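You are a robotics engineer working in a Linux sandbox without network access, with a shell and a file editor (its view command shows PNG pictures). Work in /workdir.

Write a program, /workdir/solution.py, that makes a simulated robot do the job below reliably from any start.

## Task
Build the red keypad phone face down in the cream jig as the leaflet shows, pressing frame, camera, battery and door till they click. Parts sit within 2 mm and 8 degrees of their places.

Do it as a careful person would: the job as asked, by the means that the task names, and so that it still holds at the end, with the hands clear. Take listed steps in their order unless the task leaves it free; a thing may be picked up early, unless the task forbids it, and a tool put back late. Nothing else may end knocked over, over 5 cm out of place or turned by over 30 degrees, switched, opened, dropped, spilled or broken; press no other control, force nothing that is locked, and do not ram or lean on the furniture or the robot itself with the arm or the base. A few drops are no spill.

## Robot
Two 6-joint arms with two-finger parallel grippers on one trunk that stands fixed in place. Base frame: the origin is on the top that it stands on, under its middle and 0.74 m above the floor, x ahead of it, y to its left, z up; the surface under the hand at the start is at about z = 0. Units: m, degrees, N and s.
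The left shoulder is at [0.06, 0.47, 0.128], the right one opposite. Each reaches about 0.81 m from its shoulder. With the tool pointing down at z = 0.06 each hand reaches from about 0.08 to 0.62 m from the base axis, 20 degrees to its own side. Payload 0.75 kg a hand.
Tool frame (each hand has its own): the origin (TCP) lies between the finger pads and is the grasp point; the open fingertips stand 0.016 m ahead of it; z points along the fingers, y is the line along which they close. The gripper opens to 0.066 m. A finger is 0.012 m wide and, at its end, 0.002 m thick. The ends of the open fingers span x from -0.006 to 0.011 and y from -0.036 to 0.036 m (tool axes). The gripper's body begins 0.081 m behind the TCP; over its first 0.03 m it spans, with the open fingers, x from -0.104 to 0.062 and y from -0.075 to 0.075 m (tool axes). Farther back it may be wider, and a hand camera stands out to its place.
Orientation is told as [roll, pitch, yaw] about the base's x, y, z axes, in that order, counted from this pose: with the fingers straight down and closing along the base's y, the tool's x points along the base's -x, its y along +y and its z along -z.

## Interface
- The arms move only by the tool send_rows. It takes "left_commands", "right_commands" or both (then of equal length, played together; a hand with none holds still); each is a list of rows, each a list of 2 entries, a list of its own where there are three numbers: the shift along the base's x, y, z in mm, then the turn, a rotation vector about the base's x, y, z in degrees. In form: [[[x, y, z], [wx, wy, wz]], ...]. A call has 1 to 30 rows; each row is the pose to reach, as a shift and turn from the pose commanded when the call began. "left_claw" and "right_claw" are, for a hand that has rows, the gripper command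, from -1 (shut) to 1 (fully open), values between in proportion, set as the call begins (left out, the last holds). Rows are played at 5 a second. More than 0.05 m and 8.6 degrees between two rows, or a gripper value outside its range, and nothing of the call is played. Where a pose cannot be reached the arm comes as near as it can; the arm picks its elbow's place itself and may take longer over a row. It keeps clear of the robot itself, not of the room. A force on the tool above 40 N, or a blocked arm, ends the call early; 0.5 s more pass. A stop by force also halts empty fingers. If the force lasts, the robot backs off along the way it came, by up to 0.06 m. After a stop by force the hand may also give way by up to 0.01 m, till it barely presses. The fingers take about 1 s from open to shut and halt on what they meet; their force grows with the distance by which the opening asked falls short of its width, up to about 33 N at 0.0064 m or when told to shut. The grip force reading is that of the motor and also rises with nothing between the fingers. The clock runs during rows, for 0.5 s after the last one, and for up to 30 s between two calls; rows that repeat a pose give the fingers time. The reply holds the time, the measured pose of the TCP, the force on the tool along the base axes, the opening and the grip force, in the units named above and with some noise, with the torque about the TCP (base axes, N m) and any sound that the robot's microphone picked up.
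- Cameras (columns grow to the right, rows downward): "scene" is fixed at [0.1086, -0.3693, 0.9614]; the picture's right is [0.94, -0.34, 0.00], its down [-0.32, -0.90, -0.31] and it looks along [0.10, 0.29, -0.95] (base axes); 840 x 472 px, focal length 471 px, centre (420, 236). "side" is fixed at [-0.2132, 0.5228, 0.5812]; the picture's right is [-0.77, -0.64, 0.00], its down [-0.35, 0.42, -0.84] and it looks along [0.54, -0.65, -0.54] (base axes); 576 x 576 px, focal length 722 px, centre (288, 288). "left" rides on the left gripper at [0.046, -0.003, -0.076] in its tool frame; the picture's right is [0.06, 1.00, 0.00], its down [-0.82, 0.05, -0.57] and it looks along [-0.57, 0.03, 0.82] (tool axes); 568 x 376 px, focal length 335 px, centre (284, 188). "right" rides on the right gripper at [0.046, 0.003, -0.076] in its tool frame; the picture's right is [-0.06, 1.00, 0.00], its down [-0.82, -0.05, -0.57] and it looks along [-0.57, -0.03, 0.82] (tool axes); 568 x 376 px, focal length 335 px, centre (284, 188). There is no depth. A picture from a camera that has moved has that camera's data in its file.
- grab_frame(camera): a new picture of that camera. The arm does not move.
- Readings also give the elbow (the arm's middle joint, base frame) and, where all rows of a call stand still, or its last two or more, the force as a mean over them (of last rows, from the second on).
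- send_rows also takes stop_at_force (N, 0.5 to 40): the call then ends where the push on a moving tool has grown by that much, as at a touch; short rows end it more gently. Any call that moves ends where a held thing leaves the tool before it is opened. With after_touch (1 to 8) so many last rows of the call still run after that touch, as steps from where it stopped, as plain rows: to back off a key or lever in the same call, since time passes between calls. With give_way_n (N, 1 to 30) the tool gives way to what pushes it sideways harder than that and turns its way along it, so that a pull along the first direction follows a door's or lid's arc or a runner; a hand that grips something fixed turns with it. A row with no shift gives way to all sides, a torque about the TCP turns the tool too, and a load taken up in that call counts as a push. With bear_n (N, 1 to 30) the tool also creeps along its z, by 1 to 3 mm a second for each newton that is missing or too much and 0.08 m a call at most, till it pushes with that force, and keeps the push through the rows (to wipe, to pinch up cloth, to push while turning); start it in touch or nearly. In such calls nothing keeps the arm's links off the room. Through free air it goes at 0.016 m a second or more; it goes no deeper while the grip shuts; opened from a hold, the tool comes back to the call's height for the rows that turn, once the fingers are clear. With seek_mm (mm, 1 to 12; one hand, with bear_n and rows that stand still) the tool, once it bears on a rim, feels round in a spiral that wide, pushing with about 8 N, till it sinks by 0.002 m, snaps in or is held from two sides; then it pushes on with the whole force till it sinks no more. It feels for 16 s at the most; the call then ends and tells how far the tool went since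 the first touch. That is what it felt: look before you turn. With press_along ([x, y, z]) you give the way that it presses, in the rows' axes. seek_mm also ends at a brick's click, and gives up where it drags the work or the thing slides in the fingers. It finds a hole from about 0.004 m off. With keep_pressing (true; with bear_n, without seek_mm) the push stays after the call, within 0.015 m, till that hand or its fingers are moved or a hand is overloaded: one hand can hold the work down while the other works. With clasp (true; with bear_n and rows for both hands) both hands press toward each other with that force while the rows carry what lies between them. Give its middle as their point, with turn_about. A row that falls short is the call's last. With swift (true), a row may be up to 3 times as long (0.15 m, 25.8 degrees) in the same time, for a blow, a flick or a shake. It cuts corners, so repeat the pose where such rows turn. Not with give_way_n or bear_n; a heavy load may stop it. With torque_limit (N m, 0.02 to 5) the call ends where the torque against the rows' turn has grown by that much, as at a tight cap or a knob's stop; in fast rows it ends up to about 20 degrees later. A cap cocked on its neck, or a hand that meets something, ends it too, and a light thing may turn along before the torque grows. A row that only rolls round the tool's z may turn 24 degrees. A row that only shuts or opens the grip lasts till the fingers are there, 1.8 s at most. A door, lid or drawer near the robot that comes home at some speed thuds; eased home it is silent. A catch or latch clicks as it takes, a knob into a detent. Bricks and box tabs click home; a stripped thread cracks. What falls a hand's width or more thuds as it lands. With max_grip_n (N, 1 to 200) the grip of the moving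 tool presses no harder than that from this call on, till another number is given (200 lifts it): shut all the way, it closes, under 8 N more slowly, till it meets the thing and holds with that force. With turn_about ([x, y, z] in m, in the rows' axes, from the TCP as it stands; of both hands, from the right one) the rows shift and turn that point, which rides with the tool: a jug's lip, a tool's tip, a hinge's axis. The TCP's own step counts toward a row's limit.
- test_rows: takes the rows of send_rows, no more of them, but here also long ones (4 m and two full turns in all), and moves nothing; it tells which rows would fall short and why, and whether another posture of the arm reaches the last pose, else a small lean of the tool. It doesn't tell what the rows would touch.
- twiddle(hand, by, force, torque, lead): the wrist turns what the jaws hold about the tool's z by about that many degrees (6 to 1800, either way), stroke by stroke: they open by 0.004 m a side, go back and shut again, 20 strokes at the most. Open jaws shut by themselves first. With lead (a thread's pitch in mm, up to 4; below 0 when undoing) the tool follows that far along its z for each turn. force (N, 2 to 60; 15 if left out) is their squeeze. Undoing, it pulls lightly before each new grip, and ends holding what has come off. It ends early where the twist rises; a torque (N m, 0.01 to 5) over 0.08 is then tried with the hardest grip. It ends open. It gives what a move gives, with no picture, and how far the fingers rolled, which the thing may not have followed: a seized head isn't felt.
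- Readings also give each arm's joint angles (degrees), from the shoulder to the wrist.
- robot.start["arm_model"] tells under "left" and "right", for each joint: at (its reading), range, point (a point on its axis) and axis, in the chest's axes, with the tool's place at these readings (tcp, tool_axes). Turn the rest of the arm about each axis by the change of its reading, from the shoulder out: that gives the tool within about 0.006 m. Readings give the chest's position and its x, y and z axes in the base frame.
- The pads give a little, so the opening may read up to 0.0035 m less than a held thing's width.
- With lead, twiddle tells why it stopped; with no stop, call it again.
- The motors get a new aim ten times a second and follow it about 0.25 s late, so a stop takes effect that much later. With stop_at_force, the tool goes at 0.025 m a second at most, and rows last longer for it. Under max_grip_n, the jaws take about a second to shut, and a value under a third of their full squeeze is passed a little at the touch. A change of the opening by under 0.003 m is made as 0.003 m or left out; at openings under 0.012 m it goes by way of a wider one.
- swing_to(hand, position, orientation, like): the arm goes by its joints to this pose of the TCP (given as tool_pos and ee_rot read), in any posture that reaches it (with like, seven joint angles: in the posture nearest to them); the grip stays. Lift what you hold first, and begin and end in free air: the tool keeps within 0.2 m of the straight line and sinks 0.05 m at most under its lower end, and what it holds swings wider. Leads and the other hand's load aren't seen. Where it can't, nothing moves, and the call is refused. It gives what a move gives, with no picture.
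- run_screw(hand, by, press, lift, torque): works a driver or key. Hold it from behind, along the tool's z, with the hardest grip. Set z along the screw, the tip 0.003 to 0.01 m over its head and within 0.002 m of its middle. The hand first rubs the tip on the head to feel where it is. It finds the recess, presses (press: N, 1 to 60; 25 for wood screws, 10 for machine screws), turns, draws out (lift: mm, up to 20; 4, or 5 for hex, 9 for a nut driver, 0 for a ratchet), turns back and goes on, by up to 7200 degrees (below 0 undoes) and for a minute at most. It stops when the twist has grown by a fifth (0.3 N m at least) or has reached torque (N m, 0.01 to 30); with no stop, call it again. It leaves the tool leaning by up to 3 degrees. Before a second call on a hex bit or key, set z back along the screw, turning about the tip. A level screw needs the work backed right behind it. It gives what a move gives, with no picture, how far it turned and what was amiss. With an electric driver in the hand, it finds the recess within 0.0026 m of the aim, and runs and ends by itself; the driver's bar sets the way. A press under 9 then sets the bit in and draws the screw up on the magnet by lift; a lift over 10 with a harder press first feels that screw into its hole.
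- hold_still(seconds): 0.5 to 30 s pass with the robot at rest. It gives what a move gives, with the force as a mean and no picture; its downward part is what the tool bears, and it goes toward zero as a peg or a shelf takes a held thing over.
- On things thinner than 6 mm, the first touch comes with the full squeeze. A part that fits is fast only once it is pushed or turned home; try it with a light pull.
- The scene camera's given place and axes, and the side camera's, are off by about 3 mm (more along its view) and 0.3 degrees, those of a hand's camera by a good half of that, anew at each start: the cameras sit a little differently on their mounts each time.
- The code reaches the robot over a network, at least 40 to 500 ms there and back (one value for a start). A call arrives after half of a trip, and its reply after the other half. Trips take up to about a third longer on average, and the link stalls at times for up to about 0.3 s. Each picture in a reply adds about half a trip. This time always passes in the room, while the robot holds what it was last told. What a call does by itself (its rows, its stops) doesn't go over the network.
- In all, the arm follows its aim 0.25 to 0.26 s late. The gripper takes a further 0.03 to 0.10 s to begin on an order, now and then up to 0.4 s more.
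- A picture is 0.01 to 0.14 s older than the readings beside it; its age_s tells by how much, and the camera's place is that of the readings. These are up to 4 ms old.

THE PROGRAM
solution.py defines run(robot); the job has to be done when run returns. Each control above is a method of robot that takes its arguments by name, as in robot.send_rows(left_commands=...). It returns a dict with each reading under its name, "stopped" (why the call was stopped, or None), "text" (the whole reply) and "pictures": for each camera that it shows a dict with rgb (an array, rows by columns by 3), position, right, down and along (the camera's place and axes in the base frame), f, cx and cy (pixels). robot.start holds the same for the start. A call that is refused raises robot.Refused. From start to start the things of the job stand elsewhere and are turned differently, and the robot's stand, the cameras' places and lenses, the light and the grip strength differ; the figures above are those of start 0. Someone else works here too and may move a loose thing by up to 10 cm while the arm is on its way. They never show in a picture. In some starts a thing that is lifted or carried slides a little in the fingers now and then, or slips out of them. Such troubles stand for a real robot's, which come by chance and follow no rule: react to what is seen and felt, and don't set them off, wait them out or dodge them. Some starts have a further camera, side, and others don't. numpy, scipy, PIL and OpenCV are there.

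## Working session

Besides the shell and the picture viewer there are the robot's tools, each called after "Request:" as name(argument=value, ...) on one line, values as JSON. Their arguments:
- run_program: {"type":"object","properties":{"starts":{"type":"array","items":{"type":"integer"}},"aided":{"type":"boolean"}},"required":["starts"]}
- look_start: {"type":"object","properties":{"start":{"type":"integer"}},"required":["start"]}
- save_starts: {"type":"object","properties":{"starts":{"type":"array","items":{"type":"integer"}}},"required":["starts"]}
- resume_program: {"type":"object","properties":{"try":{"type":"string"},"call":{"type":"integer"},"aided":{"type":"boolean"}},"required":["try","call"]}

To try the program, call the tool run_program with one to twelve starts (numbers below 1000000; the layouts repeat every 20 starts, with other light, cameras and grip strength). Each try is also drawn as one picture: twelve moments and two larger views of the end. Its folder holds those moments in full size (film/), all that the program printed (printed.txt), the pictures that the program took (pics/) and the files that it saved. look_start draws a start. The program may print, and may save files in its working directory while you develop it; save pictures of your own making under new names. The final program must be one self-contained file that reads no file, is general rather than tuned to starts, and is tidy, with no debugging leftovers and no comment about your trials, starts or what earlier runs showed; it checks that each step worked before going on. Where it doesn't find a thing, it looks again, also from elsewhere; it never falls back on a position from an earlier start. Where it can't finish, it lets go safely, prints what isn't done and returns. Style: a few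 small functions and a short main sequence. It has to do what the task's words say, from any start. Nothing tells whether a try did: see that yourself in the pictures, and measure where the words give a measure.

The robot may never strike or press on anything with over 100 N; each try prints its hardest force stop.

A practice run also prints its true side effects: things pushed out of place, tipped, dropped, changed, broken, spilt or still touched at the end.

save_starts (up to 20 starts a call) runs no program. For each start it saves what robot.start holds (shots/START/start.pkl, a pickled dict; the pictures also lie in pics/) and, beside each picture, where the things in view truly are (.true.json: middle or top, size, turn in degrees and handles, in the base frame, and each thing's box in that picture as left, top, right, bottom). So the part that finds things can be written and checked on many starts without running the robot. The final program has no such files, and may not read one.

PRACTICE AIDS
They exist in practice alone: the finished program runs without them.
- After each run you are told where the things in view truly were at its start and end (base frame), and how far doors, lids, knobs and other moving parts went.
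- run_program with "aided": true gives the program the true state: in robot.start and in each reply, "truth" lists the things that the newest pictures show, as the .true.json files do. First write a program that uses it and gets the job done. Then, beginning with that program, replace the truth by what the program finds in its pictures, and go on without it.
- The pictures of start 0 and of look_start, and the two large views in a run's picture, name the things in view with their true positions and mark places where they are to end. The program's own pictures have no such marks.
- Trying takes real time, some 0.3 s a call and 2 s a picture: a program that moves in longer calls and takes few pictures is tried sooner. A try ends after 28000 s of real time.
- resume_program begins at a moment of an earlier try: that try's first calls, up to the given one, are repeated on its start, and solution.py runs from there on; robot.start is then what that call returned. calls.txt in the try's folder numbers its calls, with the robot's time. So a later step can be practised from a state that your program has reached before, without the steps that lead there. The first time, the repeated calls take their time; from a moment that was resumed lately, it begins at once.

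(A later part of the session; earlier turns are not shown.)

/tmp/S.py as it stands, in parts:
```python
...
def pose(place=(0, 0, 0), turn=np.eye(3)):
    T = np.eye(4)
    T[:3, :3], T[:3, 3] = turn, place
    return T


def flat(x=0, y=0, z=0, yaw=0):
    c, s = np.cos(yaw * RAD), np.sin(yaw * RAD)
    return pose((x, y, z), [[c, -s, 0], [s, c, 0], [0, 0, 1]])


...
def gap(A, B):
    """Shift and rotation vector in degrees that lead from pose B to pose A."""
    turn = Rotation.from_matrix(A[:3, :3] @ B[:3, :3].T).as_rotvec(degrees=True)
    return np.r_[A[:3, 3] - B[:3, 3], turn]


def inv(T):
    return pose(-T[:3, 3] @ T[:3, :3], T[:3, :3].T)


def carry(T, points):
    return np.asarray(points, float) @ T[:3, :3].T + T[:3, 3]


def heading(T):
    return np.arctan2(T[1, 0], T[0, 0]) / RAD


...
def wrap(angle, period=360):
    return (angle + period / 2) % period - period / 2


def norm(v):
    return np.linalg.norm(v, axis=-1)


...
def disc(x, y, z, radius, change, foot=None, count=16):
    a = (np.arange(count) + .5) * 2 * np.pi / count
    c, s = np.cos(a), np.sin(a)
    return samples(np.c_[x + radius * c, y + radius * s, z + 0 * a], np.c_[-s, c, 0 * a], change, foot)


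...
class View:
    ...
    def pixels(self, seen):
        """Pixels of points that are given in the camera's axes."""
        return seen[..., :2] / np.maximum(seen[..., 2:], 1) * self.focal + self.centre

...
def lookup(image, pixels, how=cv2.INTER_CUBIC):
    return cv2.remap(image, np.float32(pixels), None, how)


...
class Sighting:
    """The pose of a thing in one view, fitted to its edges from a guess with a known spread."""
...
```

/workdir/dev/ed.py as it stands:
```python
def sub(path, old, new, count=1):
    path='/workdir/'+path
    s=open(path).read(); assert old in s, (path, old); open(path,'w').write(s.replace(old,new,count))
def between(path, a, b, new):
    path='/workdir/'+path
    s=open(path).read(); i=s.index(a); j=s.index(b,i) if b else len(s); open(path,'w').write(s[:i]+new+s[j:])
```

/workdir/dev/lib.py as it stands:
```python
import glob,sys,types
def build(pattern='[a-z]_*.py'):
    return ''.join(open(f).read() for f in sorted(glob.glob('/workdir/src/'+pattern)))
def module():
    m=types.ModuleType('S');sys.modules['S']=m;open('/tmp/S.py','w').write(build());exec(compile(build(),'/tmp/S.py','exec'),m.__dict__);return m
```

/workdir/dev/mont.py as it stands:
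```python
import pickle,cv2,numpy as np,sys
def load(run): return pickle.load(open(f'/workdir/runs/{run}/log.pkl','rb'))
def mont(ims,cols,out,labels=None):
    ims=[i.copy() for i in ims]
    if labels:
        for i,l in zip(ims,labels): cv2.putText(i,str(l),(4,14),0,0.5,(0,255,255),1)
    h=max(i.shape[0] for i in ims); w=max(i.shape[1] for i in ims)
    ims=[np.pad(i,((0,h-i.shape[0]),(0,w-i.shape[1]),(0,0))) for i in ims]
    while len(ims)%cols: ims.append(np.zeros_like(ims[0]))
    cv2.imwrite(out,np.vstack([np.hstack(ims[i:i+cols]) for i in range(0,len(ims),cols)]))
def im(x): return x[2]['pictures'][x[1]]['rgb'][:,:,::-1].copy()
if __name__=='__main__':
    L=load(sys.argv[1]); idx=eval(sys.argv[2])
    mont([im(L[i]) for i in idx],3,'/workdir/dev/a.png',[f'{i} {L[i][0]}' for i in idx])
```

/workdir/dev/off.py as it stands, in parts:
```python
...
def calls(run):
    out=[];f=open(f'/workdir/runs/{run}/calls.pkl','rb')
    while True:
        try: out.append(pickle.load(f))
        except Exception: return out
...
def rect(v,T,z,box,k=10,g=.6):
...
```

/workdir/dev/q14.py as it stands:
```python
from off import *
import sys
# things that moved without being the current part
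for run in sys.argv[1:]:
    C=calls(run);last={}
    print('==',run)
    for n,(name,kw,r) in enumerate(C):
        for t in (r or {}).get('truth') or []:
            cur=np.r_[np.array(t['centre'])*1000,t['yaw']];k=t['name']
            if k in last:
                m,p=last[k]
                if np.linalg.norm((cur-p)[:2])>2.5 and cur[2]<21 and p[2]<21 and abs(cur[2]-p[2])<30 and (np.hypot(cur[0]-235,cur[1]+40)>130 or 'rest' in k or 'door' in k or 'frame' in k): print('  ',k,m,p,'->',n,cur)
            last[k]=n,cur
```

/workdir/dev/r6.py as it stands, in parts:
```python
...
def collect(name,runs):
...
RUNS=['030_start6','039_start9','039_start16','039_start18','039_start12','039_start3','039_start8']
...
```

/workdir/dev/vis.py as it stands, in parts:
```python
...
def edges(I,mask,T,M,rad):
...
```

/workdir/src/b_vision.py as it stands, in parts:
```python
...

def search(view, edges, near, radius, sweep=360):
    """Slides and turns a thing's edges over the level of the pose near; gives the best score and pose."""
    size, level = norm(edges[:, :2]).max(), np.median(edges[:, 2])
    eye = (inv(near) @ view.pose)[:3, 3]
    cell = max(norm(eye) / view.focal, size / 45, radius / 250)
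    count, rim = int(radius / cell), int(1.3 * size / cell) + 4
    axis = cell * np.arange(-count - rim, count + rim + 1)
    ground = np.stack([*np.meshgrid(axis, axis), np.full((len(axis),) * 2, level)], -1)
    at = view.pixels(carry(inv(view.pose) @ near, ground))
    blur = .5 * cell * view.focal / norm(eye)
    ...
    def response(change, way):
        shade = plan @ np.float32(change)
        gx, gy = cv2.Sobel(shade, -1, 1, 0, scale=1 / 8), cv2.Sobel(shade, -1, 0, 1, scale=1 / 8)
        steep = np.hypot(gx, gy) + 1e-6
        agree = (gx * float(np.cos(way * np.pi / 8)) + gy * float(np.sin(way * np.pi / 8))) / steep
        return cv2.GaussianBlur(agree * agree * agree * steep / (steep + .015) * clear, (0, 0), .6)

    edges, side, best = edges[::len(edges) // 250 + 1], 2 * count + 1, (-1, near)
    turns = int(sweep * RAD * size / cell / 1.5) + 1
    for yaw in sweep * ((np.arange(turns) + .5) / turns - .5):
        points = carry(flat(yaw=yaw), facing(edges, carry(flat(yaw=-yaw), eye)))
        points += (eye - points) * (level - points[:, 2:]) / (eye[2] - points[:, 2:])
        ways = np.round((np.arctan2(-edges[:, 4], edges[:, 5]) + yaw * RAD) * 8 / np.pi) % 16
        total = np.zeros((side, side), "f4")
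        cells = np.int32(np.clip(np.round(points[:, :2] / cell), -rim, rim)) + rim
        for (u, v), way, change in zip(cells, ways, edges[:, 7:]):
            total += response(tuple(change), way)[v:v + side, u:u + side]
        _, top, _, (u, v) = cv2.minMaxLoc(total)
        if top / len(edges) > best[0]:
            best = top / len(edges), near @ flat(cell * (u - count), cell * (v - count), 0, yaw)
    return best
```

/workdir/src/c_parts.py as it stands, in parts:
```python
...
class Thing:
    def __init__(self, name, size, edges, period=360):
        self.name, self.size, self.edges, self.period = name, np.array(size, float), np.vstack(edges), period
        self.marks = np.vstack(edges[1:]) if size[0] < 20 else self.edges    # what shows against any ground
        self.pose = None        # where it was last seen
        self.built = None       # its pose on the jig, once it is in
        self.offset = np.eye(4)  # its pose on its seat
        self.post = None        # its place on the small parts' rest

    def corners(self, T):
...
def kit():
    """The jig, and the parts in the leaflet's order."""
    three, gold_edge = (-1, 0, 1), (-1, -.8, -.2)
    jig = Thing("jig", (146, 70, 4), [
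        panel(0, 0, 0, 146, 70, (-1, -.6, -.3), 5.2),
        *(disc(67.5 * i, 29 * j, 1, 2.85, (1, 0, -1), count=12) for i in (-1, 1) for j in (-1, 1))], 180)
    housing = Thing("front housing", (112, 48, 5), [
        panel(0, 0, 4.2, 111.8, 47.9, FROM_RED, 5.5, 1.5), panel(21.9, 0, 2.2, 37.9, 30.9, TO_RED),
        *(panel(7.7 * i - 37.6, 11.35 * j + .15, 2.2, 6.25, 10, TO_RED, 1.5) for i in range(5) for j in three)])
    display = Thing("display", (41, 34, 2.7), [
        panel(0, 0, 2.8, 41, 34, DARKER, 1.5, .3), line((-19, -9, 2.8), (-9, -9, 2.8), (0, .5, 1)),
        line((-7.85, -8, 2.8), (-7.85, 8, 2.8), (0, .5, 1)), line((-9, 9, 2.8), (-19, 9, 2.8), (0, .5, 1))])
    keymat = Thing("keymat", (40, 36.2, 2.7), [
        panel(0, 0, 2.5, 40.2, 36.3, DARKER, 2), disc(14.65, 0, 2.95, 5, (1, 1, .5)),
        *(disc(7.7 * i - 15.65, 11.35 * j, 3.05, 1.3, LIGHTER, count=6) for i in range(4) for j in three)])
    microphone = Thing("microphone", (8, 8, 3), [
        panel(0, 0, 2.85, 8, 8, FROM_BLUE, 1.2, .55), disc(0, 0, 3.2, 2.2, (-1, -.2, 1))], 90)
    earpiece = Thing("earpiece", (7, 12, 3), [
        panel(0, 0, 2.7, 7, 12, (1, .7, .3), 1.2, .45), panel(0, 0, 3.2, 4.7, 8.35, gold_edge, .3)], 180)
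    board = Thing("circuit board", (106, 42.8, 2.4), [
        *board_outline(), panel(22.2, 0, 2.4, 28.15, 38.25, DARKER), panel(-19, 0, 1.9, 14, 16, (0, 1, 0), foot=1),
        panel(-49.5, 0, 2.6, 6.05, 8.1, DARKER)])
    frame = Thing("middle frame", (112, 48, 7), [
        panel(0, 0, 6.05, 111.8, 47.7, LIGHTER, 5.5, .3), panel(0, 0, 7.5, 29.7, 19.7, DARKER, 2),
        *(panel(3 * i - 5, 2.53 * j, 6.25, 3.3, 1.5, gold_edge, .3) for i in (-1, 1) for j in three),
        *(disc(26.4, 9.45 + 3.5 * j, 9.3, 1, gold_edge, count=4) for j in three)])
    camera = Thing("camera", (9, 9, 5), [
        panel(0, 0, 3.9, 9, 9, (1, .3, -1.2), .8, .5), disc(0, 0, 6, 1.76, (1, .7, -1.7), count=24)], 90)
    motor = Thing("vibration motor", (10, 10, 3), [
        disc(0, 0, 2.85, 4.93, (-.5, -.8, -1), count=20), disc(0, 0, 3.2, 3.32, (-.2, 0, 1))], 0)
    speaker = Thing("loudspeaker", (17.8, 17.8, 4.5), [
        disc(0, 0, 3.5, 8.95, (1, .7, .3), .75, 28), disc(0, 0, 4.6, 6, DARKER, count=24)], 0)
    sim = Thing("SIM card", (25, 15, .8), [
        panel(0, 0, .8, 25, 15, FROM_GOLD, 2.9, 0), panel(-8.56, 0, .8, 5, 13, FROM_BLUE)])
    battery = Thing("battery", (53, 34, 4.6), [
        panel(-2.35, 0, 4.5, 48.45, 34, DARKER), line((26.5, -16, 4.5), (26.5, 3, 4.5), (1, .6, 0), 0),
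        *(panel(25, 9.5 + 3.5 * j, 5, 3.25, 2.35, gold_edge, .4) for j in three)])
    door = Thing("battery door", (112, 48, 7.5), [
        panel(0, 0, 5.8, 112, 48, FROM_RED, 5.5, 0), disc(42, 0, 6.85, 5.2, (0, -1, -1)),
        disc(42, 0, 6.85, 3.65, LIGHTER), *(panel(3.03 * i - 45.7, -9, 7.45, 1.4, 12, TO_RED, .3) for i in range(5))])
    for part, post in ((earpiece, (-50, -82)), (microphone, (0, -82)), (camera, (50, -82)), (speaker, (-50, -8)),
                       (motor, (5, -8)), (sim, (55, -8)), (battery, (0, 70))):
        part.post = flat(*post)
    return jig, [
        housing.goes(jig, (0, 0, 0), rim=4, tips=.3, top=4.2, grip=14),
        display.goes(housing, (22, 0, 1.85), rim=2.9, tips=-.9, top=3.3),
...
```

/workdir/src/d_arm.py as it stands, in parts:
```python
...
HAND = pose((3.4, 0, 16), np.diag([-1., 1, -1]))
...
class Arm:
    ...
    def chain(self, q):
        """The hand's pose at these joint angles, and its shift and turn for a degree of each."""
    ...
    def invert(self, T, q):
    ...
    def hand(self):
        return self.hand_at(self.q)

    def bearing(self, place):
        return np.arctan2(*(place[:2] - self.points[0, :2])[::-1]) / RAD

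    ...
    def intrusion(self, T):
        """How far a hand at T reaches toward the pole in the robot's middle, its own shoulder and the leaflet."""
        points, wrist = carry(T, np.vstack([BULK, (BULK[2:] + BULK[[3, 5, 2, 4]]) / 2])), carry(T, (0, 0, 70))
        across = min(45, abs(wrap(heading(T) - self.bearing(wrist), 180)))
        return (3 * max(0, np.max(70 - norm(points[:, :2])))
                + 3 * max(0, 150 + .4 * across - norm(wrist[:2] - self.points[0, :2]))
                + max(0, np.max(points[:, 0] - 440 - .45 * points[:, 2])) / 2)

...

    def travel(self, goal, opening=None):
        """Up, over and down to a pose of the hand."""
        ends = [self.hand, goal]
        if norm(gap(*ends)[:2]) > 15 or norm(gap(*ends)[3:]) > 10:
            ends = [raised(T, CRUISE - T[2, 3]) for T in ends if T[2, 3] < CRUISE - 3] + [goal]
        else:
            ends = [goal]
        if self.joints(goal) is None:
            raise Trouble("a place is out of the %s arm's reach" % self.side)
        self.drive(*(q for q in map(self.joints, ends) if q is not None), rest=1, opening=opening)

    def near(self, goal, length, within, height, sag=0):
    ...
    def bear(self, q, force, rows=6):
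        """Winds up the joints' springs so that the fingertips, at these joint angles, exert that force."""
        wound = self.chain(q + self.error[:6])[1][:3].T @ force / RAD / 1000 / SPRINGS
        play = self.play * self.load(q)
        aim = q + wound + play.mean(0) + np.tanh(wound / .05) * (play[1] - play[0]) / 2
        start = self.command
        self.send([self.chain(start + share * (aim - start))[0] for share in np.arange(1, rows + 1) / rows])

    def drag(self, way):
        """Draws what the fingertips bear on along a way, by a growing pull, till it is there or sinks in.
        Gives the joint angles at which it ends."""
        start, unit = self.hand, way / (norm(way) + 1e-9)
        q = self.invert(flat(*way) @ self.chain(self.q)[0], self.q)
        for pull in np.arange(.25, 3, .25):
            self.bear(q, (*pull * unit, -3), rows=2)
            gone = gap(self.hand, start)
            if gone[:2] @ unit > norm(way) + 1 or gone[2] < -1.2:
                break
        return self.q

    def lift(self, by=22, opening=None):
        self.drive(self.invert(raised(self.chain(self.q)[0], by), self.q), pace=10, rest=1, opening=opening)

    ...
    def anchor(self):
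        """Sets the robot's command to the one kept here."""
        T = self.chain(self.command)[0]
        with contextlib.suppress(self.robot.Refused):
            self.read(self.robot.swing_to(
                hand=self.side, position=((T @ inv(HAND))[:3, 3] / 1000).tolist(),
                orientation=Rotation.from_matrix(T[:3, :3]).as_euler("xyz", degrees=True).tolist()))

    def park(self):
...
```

View /workdir/dev/a.png

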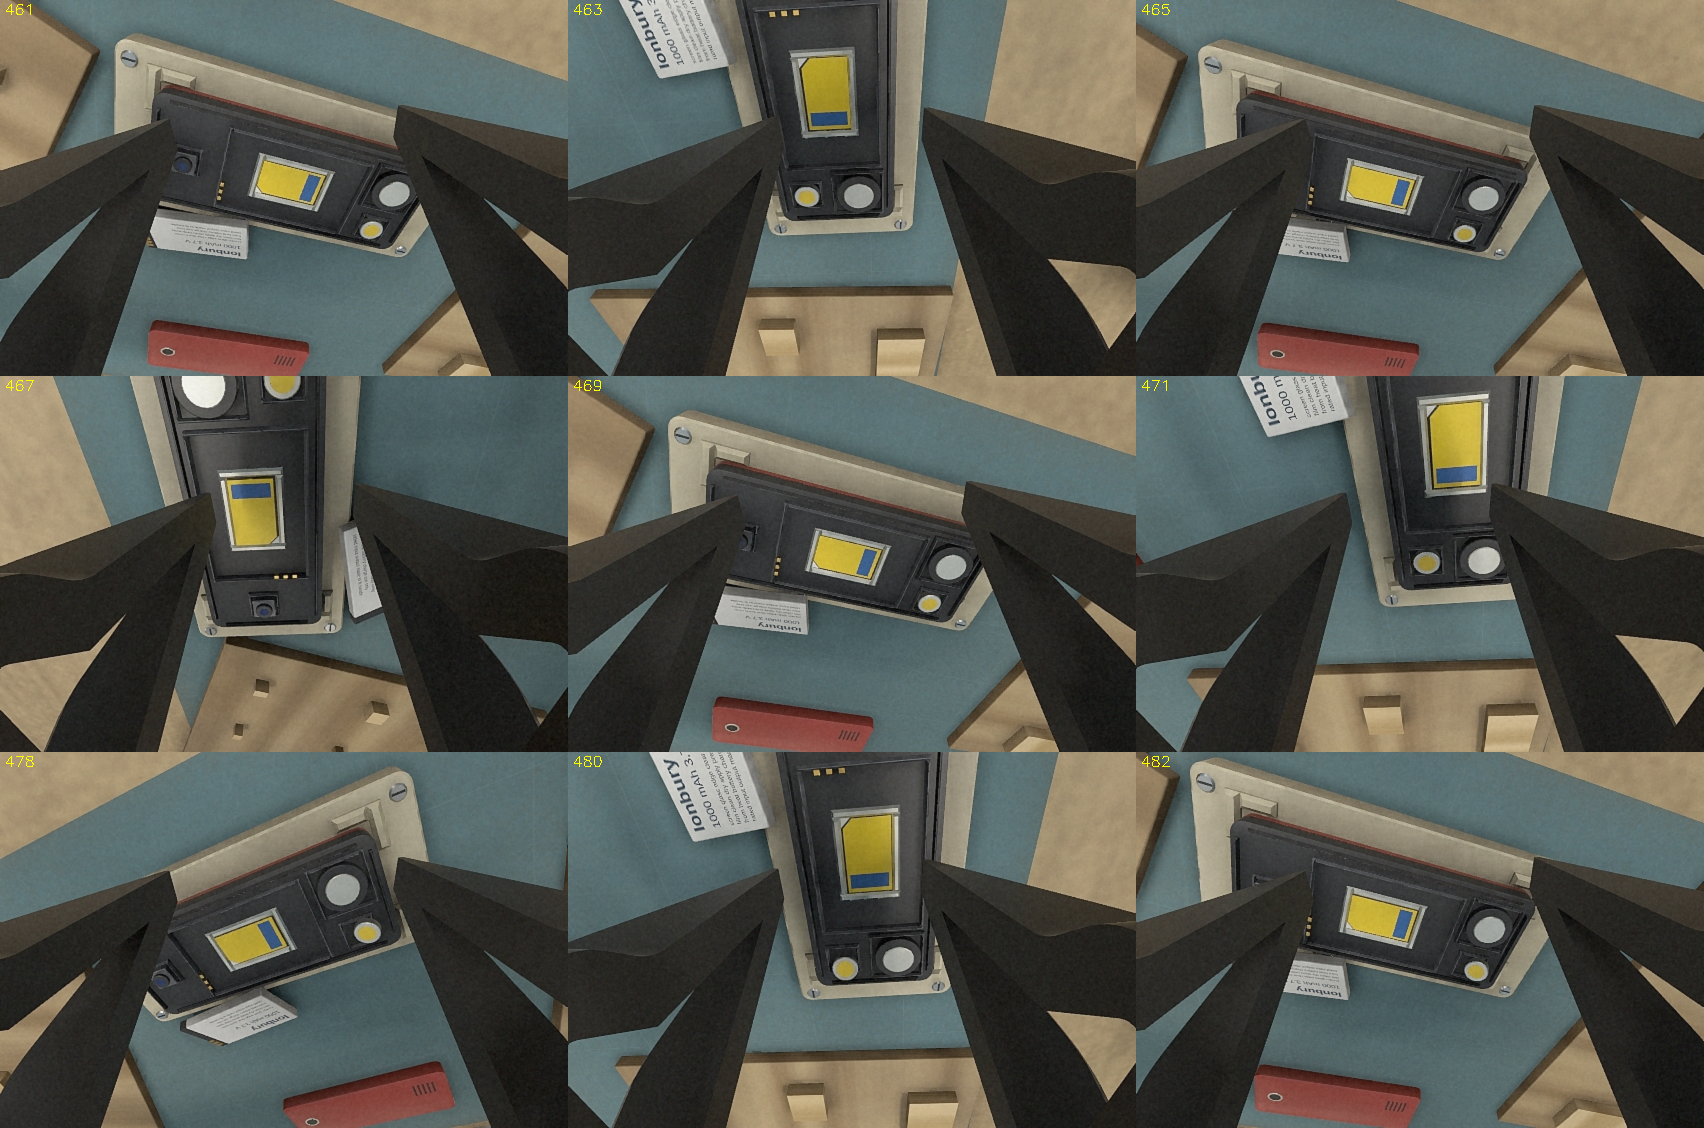

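```bash
cd /workdir/dev; python q14.py 039_start3 039_start8 039_start9 039_start16 039_start18 2>&1 | cut -c1-150 | head -30; python - <<'EOF'
from off import *
C=calls('039_start8')
for n in range(90,100):
    name,kw,r=C[n]
    if name!='grab_frame': print(n,name,{k:v for k,v in kw.items() if 'commands' not in k},r['right_gripper_width'],r['right_grasp_force'],r['right_tool_pos'],r['stopped'])
EOF
cat > r10.py <<'EOF'
from r6 import *
ims=[];labs=[]
for p in parts:
    vs=[q for q in collect(p.name,['039_start9','039_start16']) if q[2]=='loc']
    for v,T,k in (vs[1],vs[-2]):
        a,b=p.size[0]/2+2,p.size[1]/2+2;k=min(280/(2*a),140/(2*b));im=rect(v,T,p.top if p.size[0]<60 else 2.5,(-a,a,-b,b),k,1)
        c=np.zeros((142,282,3),'u1');c[:im.shape[0],:im.shape[1]]=im[:142,:282];ims.append(c);labs.append('')
mont(ims,6,'a.png',labs)
EOF
python r10.py
```

```text
== 039_start3
   middle frame 301 [ 103. -124.   16.  132.] -> 302 [ 193.  -92.   14. -125.]
== 039_start8
   display module 93 [311.  86.  18. -91.] -> 94 [313.  90.  18. -93.]
   middle frame 333 [347. -65.   5.  99.] -> 334 [349. -63.  18.  99.]
== 039_start9
== 039_start16
== 039_start18
   battery door 491 [ 411. -127.    4. -109.] -> 492 [ 450.  -70.    4. -110.]
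90 send_rows {} 0.0497 0.1 [0.3099, 0.0877, 0.0308] None
91 send_rows {} 0.0497 0.1 [0.31, 0.09, 0.0311] None
92 send_rows {} 0.0497 0.0 [0.3095, 0.0891, 0.0315] None
93 send_rows {'max_grip_n': 9, 'right_claw': -1.0} 0.0335 6.6 [0.3101, 0.0908, 0.0333] None
94 send_rows {} 0.0286 0.1 [0.3116, 0.0934, 0.0544] None
95 send_rows {'right_claw': 0.21212121212121215} 0.0397 0.1 [0.3117, 0.0932, 0.0542] None
96 send_rows {} 0.0397 0.0 [0.3126, 0.0952, 0.0771] None
97 swing_to {'hand': 'right', 'position': [0.31469355933255233, 0.09818095852674738, 0.10397960128362628], 'orientation': [-2.6366707151323534, -17.214720139513794, 88.18873199160338]} 0.0397 0.0 [0.3125, 0.095, 0.0772] None
98 send_rows {'right_claw': 1.0} 0.0656 0.0 [0.2871, 0.0732, 0.054] None
```

View /workdir/dev/a.png

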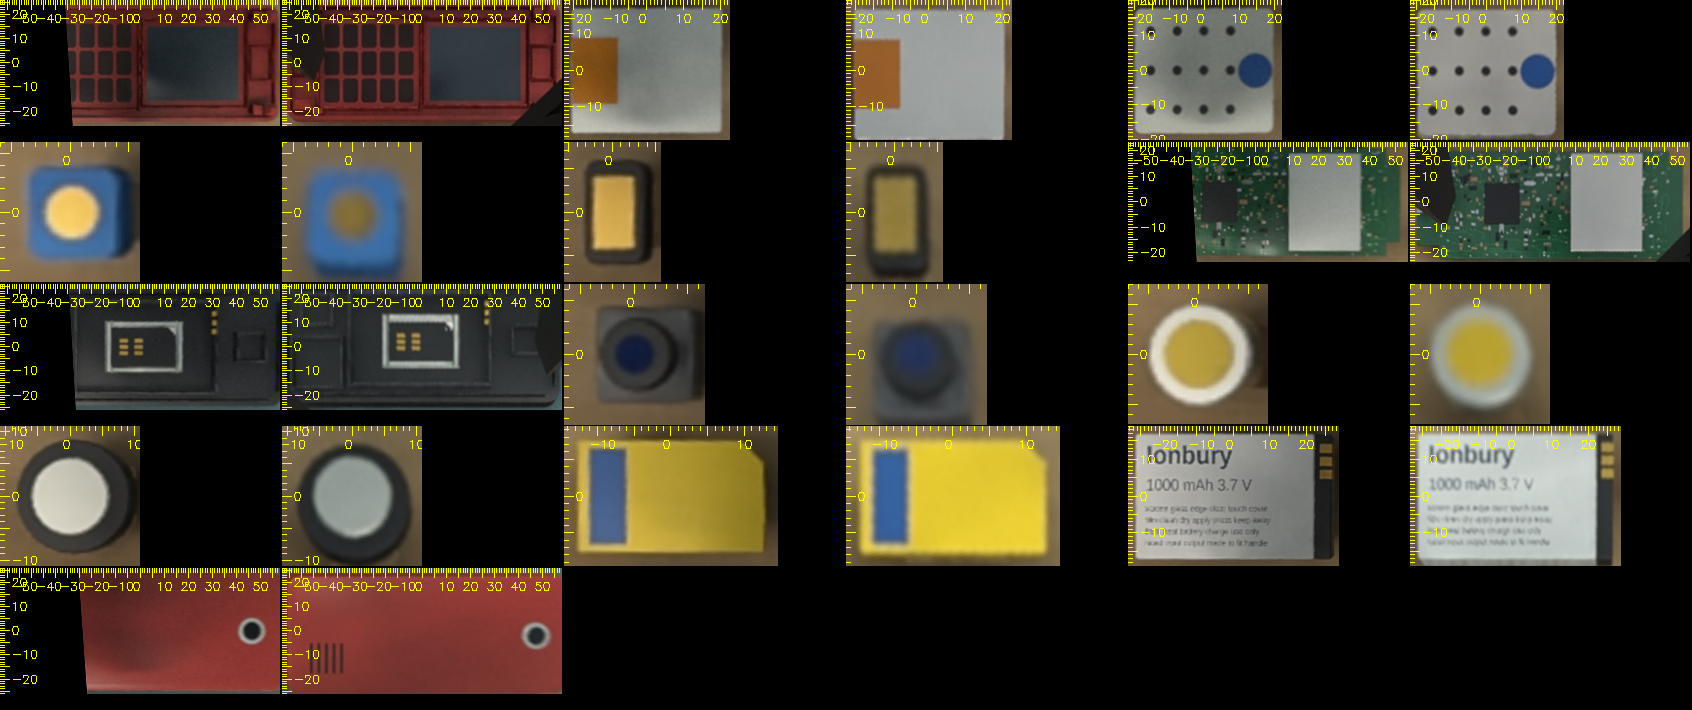

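```bash
cd /workdir/dev; cat > r11.py <<'EOF'
from r6 import *
PR={'front housing':[(43,13,3),(21,0,2.2)],'display':[(8,0,2.8),(-14,0,2.8)],'keymat':[(3.5,5.5,2.6),(14.6,0,3)],'microphone':[(0,3.1,2.9),(0,0,3.2)],'earpiece':[(2.95,0,2.8),(0,0,3.2)],
'circuit board':[(43,0,1),(22,0,2.4)],'middle frame':[(20,-8,6),(7,0,6.2)],'camera':[(3.4,3.4,3.9),(0,0,6)],'vibration motor':[(0,4.1,2.9),(0,0,3.2)],'loudspeaker':[(0,7.4,3.6),(0,0,4.6)],
'SIM card':[(3,0,.8),(-8.5,0,.8)],'battery':[(15,0,4.5),(24.2,-8,4.5)],'battery door':[(10,0,7.5),(42,0,6.9)]}
RUNS2=RUNS+['030_start4','030_start7','030_start8']
for p in parts:
    vs=collect(p.name,RUNS2)
    for pt in PR[p.name]:
        cs=[]
        for v,T,k in vs:
            s=S.Sighting(v,p.marks,T,(1,1,.5,.3,.3,1))
            at=v.pixels(S.carry(s.seen,[pt]))[None]
            if S.lookup(v.clear,at,cv2.INTER_LINEAR)[0,0]>.99 and s.score>.7: cs.append(S.lookup(v.image,at)[0,0])
        L=np.log(np.array(cs)+.04);m=np.median(L,0);d=L-m;b=d.mean(1);ch=S.norm(d-b[:,None])
        print('%-16s'%p.name,pt,len(cs),np.exp(m)-.04,'bright %.2f %.2f'%(b.min(),b.max()),'chroma max %.2f'%ch.max())
EOF
python r11.py
```

```text
front housing    (43, 13, 3) 30 [0.23 0.06 0.05] bright -0.48 0.76 chroma max 0.25
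front housing    (21, 0, 2.2) 53 [0.15 0.17 0.19] bright -0.58 0.86 chroma max 0.19
display          (8, 0, 2.8) 59 [0.51 0.52 0.51] bright -0.45 0.36 chroma max 0.14
display          (-14, 0, 2.8) 59 [0.48 0.31 0.12] bright -0.57 0.38 chroma max 0.26
keymat           (3.5, 5.5, 2.6) 62 [0.5  0.52 0.5 ] bright -0.55 0.40 chroma max 0.10
keymat           (14.6, 0, 3) 62 [0.18 0.31 0.5 ] bright -0.51 0.20 chroma max 0.13
microphone       (0, 3.1, 2.9) 37 [0.19 0.33 0.51] bright -0.59 0.45 chroma max 0.26
microphone       (0, 0, 3.2) 64 [0.33 0.27 0.13] bright -0.69 1.29 chroma max 0.56
earpiece         (2.95, 0, 2.8) 46 [0.12 0.11 0.1 ] bright -0.48 0.59 chroma max 0.31
earpiece         (0, 0, 3.2) 46 [0.35 0.3  0.15] bright -0.64 0.75 chroma max 0.40
circuit board    (43, 0, 1) 39 [0.26 0.39 0.31] bright -0.62 0.88 chroma max 0.25
circuit board    (22, 0, 2.4) 47 [0.61 0.63 0.6 ] bright -0.40 0.31 chroma max 0.07
middle frame     (20, -8, 6) 49 [0.18 0.18 0.19] bright -0.45 0.53 chroma max 0.12
middle frame     (7, 0, 6.2) 49 [0.12 0.13 0.14] bright -0.42 0.72 chroma max 0.15
camera           (3.4, 3.4, 3.9) 44 [0.37 0.38 0.4 ] bright -0.71 0.37 chroma max 0.11
camera           (0, 0, 6) 57 [0.13 0.19 0.34] bright -1.51 0.28 chroma max 0.25
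vibration motor  (0, 4.1, 2.9) 12 [0.6  0.59 0.5 ] bright -0.48 0.32 chroma max 0.12
vibration motor  (0, 0, 3.2) 14 [0.62 0.52 0.17] bright -0.88 0.30 chroma max 0.20
loudspeaker      (0, 7.4, 3.6) 15 [0.14 0.15 0.15] bright -0.28 0.36 chroma max 0.07
loudspeaker      (0, 0, 4.6) 26 [0.44 0.46 0.45] bright -0.48 0.56 chroma max 0.08
SIM card         (3, 0, 0.8) 25 [0.58 0.51 0.1 ] bright -0.58 0.46 chroma max 0.32
SIM card         (-8.5, 0, 0.8) 25 [0.12 0.23 0.39] bright -0.52 0.47 chroma max 0.28
battery          (15, 0, 4.5) 55 [0.57 0.58 0.56] bright -1.58 0.32 chroma max 1.06
battery          (24.2, -8, 4.5) 55 [0.17 0.17 0.17] bright -0.87 0.32 chroma max 0.14
battery door     (10, 0, 7.5) 62 [0.35 0.15 0.13] bright -0.26 0.58 chroma max 0.22
battery door     (42, 0, 6.9) 14 [0.12 0.13 0.14] bright -0.50 0.87 chroma max 0.10
```

```bash
cd /workdir/dev; cat > r12.py <<'EOF'
from r6 import *
RUNS2=[r for r in RUNS if r!='039_start12']+['030_start4','030_start7','030_start8']
for p in parts:
    vs=collect(p.name,RUNS2);cs=[]
    ring=S.disc(0,0,p.top,min(2.5,.12*p.size[1]),S.LIGHTER)[:,:3]
    for v,T,k in vs:
        if k=='hand': continue
        s=S.Sighting(v,p.marks,T,(1,1,.5,.3,.3,1))
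        if s.score>.7: cs.append(np.median(S.lookup(v.image,v.pixels(S.carry(s.seen,ring))[None])[0],0))
    L=np.log(np.array(cs)+.04);m=np.median(L,0);b=(L-m).mean(1);m+=(b.min()+b.max())/2*.6;d=L-m;b=d.mean(1);ch=S.norm(d-b[:,None])
    print('%-16s'%p.name,len(cs),np.exp(m)-.04,'bright',np.sort(b)[[0,1,-2,-1]],'chroma',np.sort(ch)[-3:])
EOF
python r12.py
```

```text
front housing    27 [0.34 0.16 0.15] bright [-0.46 -0.45  0.68  0.74] chroma [0.18 0.19 0.22]
display          31 [0.56 0.57 0.55] bright [-0.25 -0.24  0.23  0.28] chroma [0.12 0.12 0.12]
keymat           27 [0.57 0.59 0.55] bright [-0.24 -0.18  0.24  0.24] chroma [0.1  0.11 0.11]
microphone       34 [0.56 0.45 0.23] bright [-0.56 -0.53  0.51  0.82] chroma [0.1  0.14 0.57]
earpiece         25 [0.48 0.4  0.21] bright [-0.4  -0.32  0.44  0.5 ] chroma [0.08 0.1  0.12]
circuit board    23 [0.16 0.27 0.2 ] bright [-0.38 -0.31  0.27  0.28] chroma [0.1  0.11 0.15]
middle frame     23 [0.23 0.22 0.2 ] bright [-0.42 -0.41  0.34  0.48] chroma [0.16 0.24 0.25]
camera           42 [0.12 0.17 0.32] bright [-0.48 -0.37  0.33  0.34] chroma [0.17 0.17 0.31]
vibration motor  9 [0.67 0.59 0.18] bright [-0.2  -0.18  0.12  0.22] chroma [0.05 0.08 0.18]
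loudspeaker      12 [0.57 0.59 0.57] bright [-0.34 -0.21  0.28  0.33] chroma [0.03 0.03 0.06]
SIM card         12 [0.68 0.59 0.14] bright [-0.29 -0.2   0.2   0.27] chroma [0.11 0.12 0.22]
battery          12 [0.62 0.64 0.63] bright [-0.22 -0.17  0.17  0.24] chroma [0.03 0.03 0.04]
battery door     32 [0.43 0.18 0.16] bright [-0.39 -0.39  0.29  0.3 ] chroma [0.09 0.2  0.21]
```

```bash
cd /workdir/dev; python - <<'EOF'
from ed import *
# ---- vision
sub('src/b_vision.py', '''def search(view, edges, near, radius, sweep=360):
    """Slides and turns a thing's edges over the level of the pose near; gives the best score and pose."""''',
'''def likeness(colours, colour):
    """1 where colours may be that colour in some light, else less."""
    off = np.log((np.maximum(colours, 0) + .04) / (np.array(colour) + .04))
    bright = off.mean(-1, keepdims=True)
    return np.where((abs(bright[..., 0]) < .9) & (norm(off - bright) < .42), 1, .65)


def search(view, edges, near, radius, sweep=360, colour=None):
    """Slides and turns a thing's edges over the plane of the pose near; gives the best score and pose."""''')
sub('src/b_vision.py', '''    turns = int(sweep''', '''    weight = 1 if colour is None else likeness(cv2.blur(plan, (3, 3)), colour)[rim:-rim, rim:-rim]
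    turns = int(sweep''')
sub('src/b_vision.py', "cv2.minMaxLoc(total)", "cv2.minMaxLoc(total * weight)")
# ---- parts
sub('src/c_parts.py', '''    def __init__(self, name, size, edges, period=360):
        self.name, self.size, self.edges, self.period = name, np.array(size, float), np.vstack(edges), period
        self.marks = np.vstack(edges[1:]) if size[0] < 20 else self.edges    # what shows against any ground
        self.pose = None        # where it was last seen
        self.built = None       # its pose on the jig, once it is in
        self.offset = np.eye(4)  # its pose on its seat
        self.post = None        # its place on the small parts' rest
''', '''    def __init__(self, name, size, colour, edges, period=360):
        """The colour is that of its middle; the period is the turn after which it looks the same."""
        self.name, self.size, self.colour, self.period = name, np.array(size, float), colour, period
        self.edges, self.long = np.vstack(edges), size[0] > 20
        self.marks = self.edges if self.long else np.vstack(edges[1:])    # edges that show against any ground
        self.base, self.fitted, self.offset = None, False, np.eye(4)      # the offset is its pose on its seat
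        self.pose = self.first = None    # where it was last seen, and where first
        self.post = None                 # its place on the small parts' rest

    @property
    def built(self):
        """Its pose on the jig."""
        return self.base.built @ self.seat @ self.offset if self.base else np.eye(4)
''')
for name,size,col in (("jig","(146, 70, 4)","None"),("front housing","(112, 48, 5)","(.36, .16, .15)"),("display","(41, 34, 2.7)","pale"),("keymat","(40, 36.2, 2.7)","pale"),("microphone","(8, 8, 3)","gold"),("earpiece","(7, 12, 3)","gold"),("circuit board","(106, 42.8, 2.4)","(.16, .27, .2)"),("middle frame","(112, 48, 7)","(.22, .21, .2)"),("camera","(9, 9, 5)","(.12, .17, .32)"),("vibration motor","(10, 10, 3)","yellow"),("loudspeaker","(17.8, 17.8, 4.5)","pale"),("SIM card","(25, 15, .8)","yellow"),("battery","(53, 34, 4.6)","pale"),("battery door","(112, 48, 7.5)","(.43, .18, .16)")):
    sub('src/c_parts.py','Thing("%s", %s, ['%(name,size),'Thing("%s", %s, %s, ['%(name,size,col))
sub('src/c_parts.py', "    three, gold_edge = (-1, 0, 1), (-1, -.8, -.2)\n", "    three, gold_edge = (-1, 0, 1), (-1, -.8, -.2)\n    pale, gold, yellow = (.58, .6, .58), (.55, .45, .24), (.66, .58, .16)\n")
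# ---- arm
sub('src/d_arm.py', "        across = min(45, abs(wrap(heading(T) - self.bearing(wrist), 180)))\n", "        across = abs(wrap(heading(T) - self.bearing(wrist), 180))\n")
sub('src/d_arm.py', "150 + .4 * across", "150 + .38 * across")
sub('src/d_arm.py', '''    def travel(self, goal, opening=None):
        """Up, over and down to a pose of the hand."""''', '''    def travel(self, goal, opening=None, pace=40):
        """Up, over and down to a pose of the hand."""''')
sub('src/d_arm.py', '''if q is not None), rest=1, opening=opening)
''', '''if q is not None), pace=pace, rest=1, opening=opening)
        if norm(gap(self.hand, goal)[:2]) > 9 or norm(gap(self.hand, goal)[3:]) > 5:
            self.anchor()
''')
sub('src/d_arm.py', '''        """Sets the robot's command to the one kept here."""''', '''        """Sets the robot's command, which it alters at a stop or near its own body, to the one kept here."""''')
sub('src/d_arm.py', '''hand=self.side, position=((T @ inv(HAND))[:3, 3] / 1000).tolist(),
''', '''hand=self.side, position=((T @ inv(HAND))[:3, 3] / 1000).tolist(),
                like=list(self.reply[self.side + "_joint angles"]),
''')
between('src/d_arm.py', "    def drag(", "    def lift(", '''    def drag(self, way, sink):
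        """Draws what the fingertips bear on along a way, by a growing pull, till it is there or sinks so far."""
        start, unit, pull, done = self.hand, way / (norm(way) + 1e-9), .25, 0
        for _ in range(12 + int(norm(way) / 2)):
            ahead = unit * np.clip(norm(way) - done, 0, 2.5)
            self.bear(self.invert(flat(*ahead) @ self.chain(self.q)[0], self.q), (*pull * unit, -3), rows=2)
            gone = gap(self.hand, start)
            pull, done = pull + .25 * (gone[:2] @ unit < done + 1), gone[:2] @ unit
            if done > norm(way) + 1 or gone[2] < -sink or pull > 2.8:
                break

''')
EOF
grep -n "built" ../src/e_task.py | wc -l
```

```text
14
```

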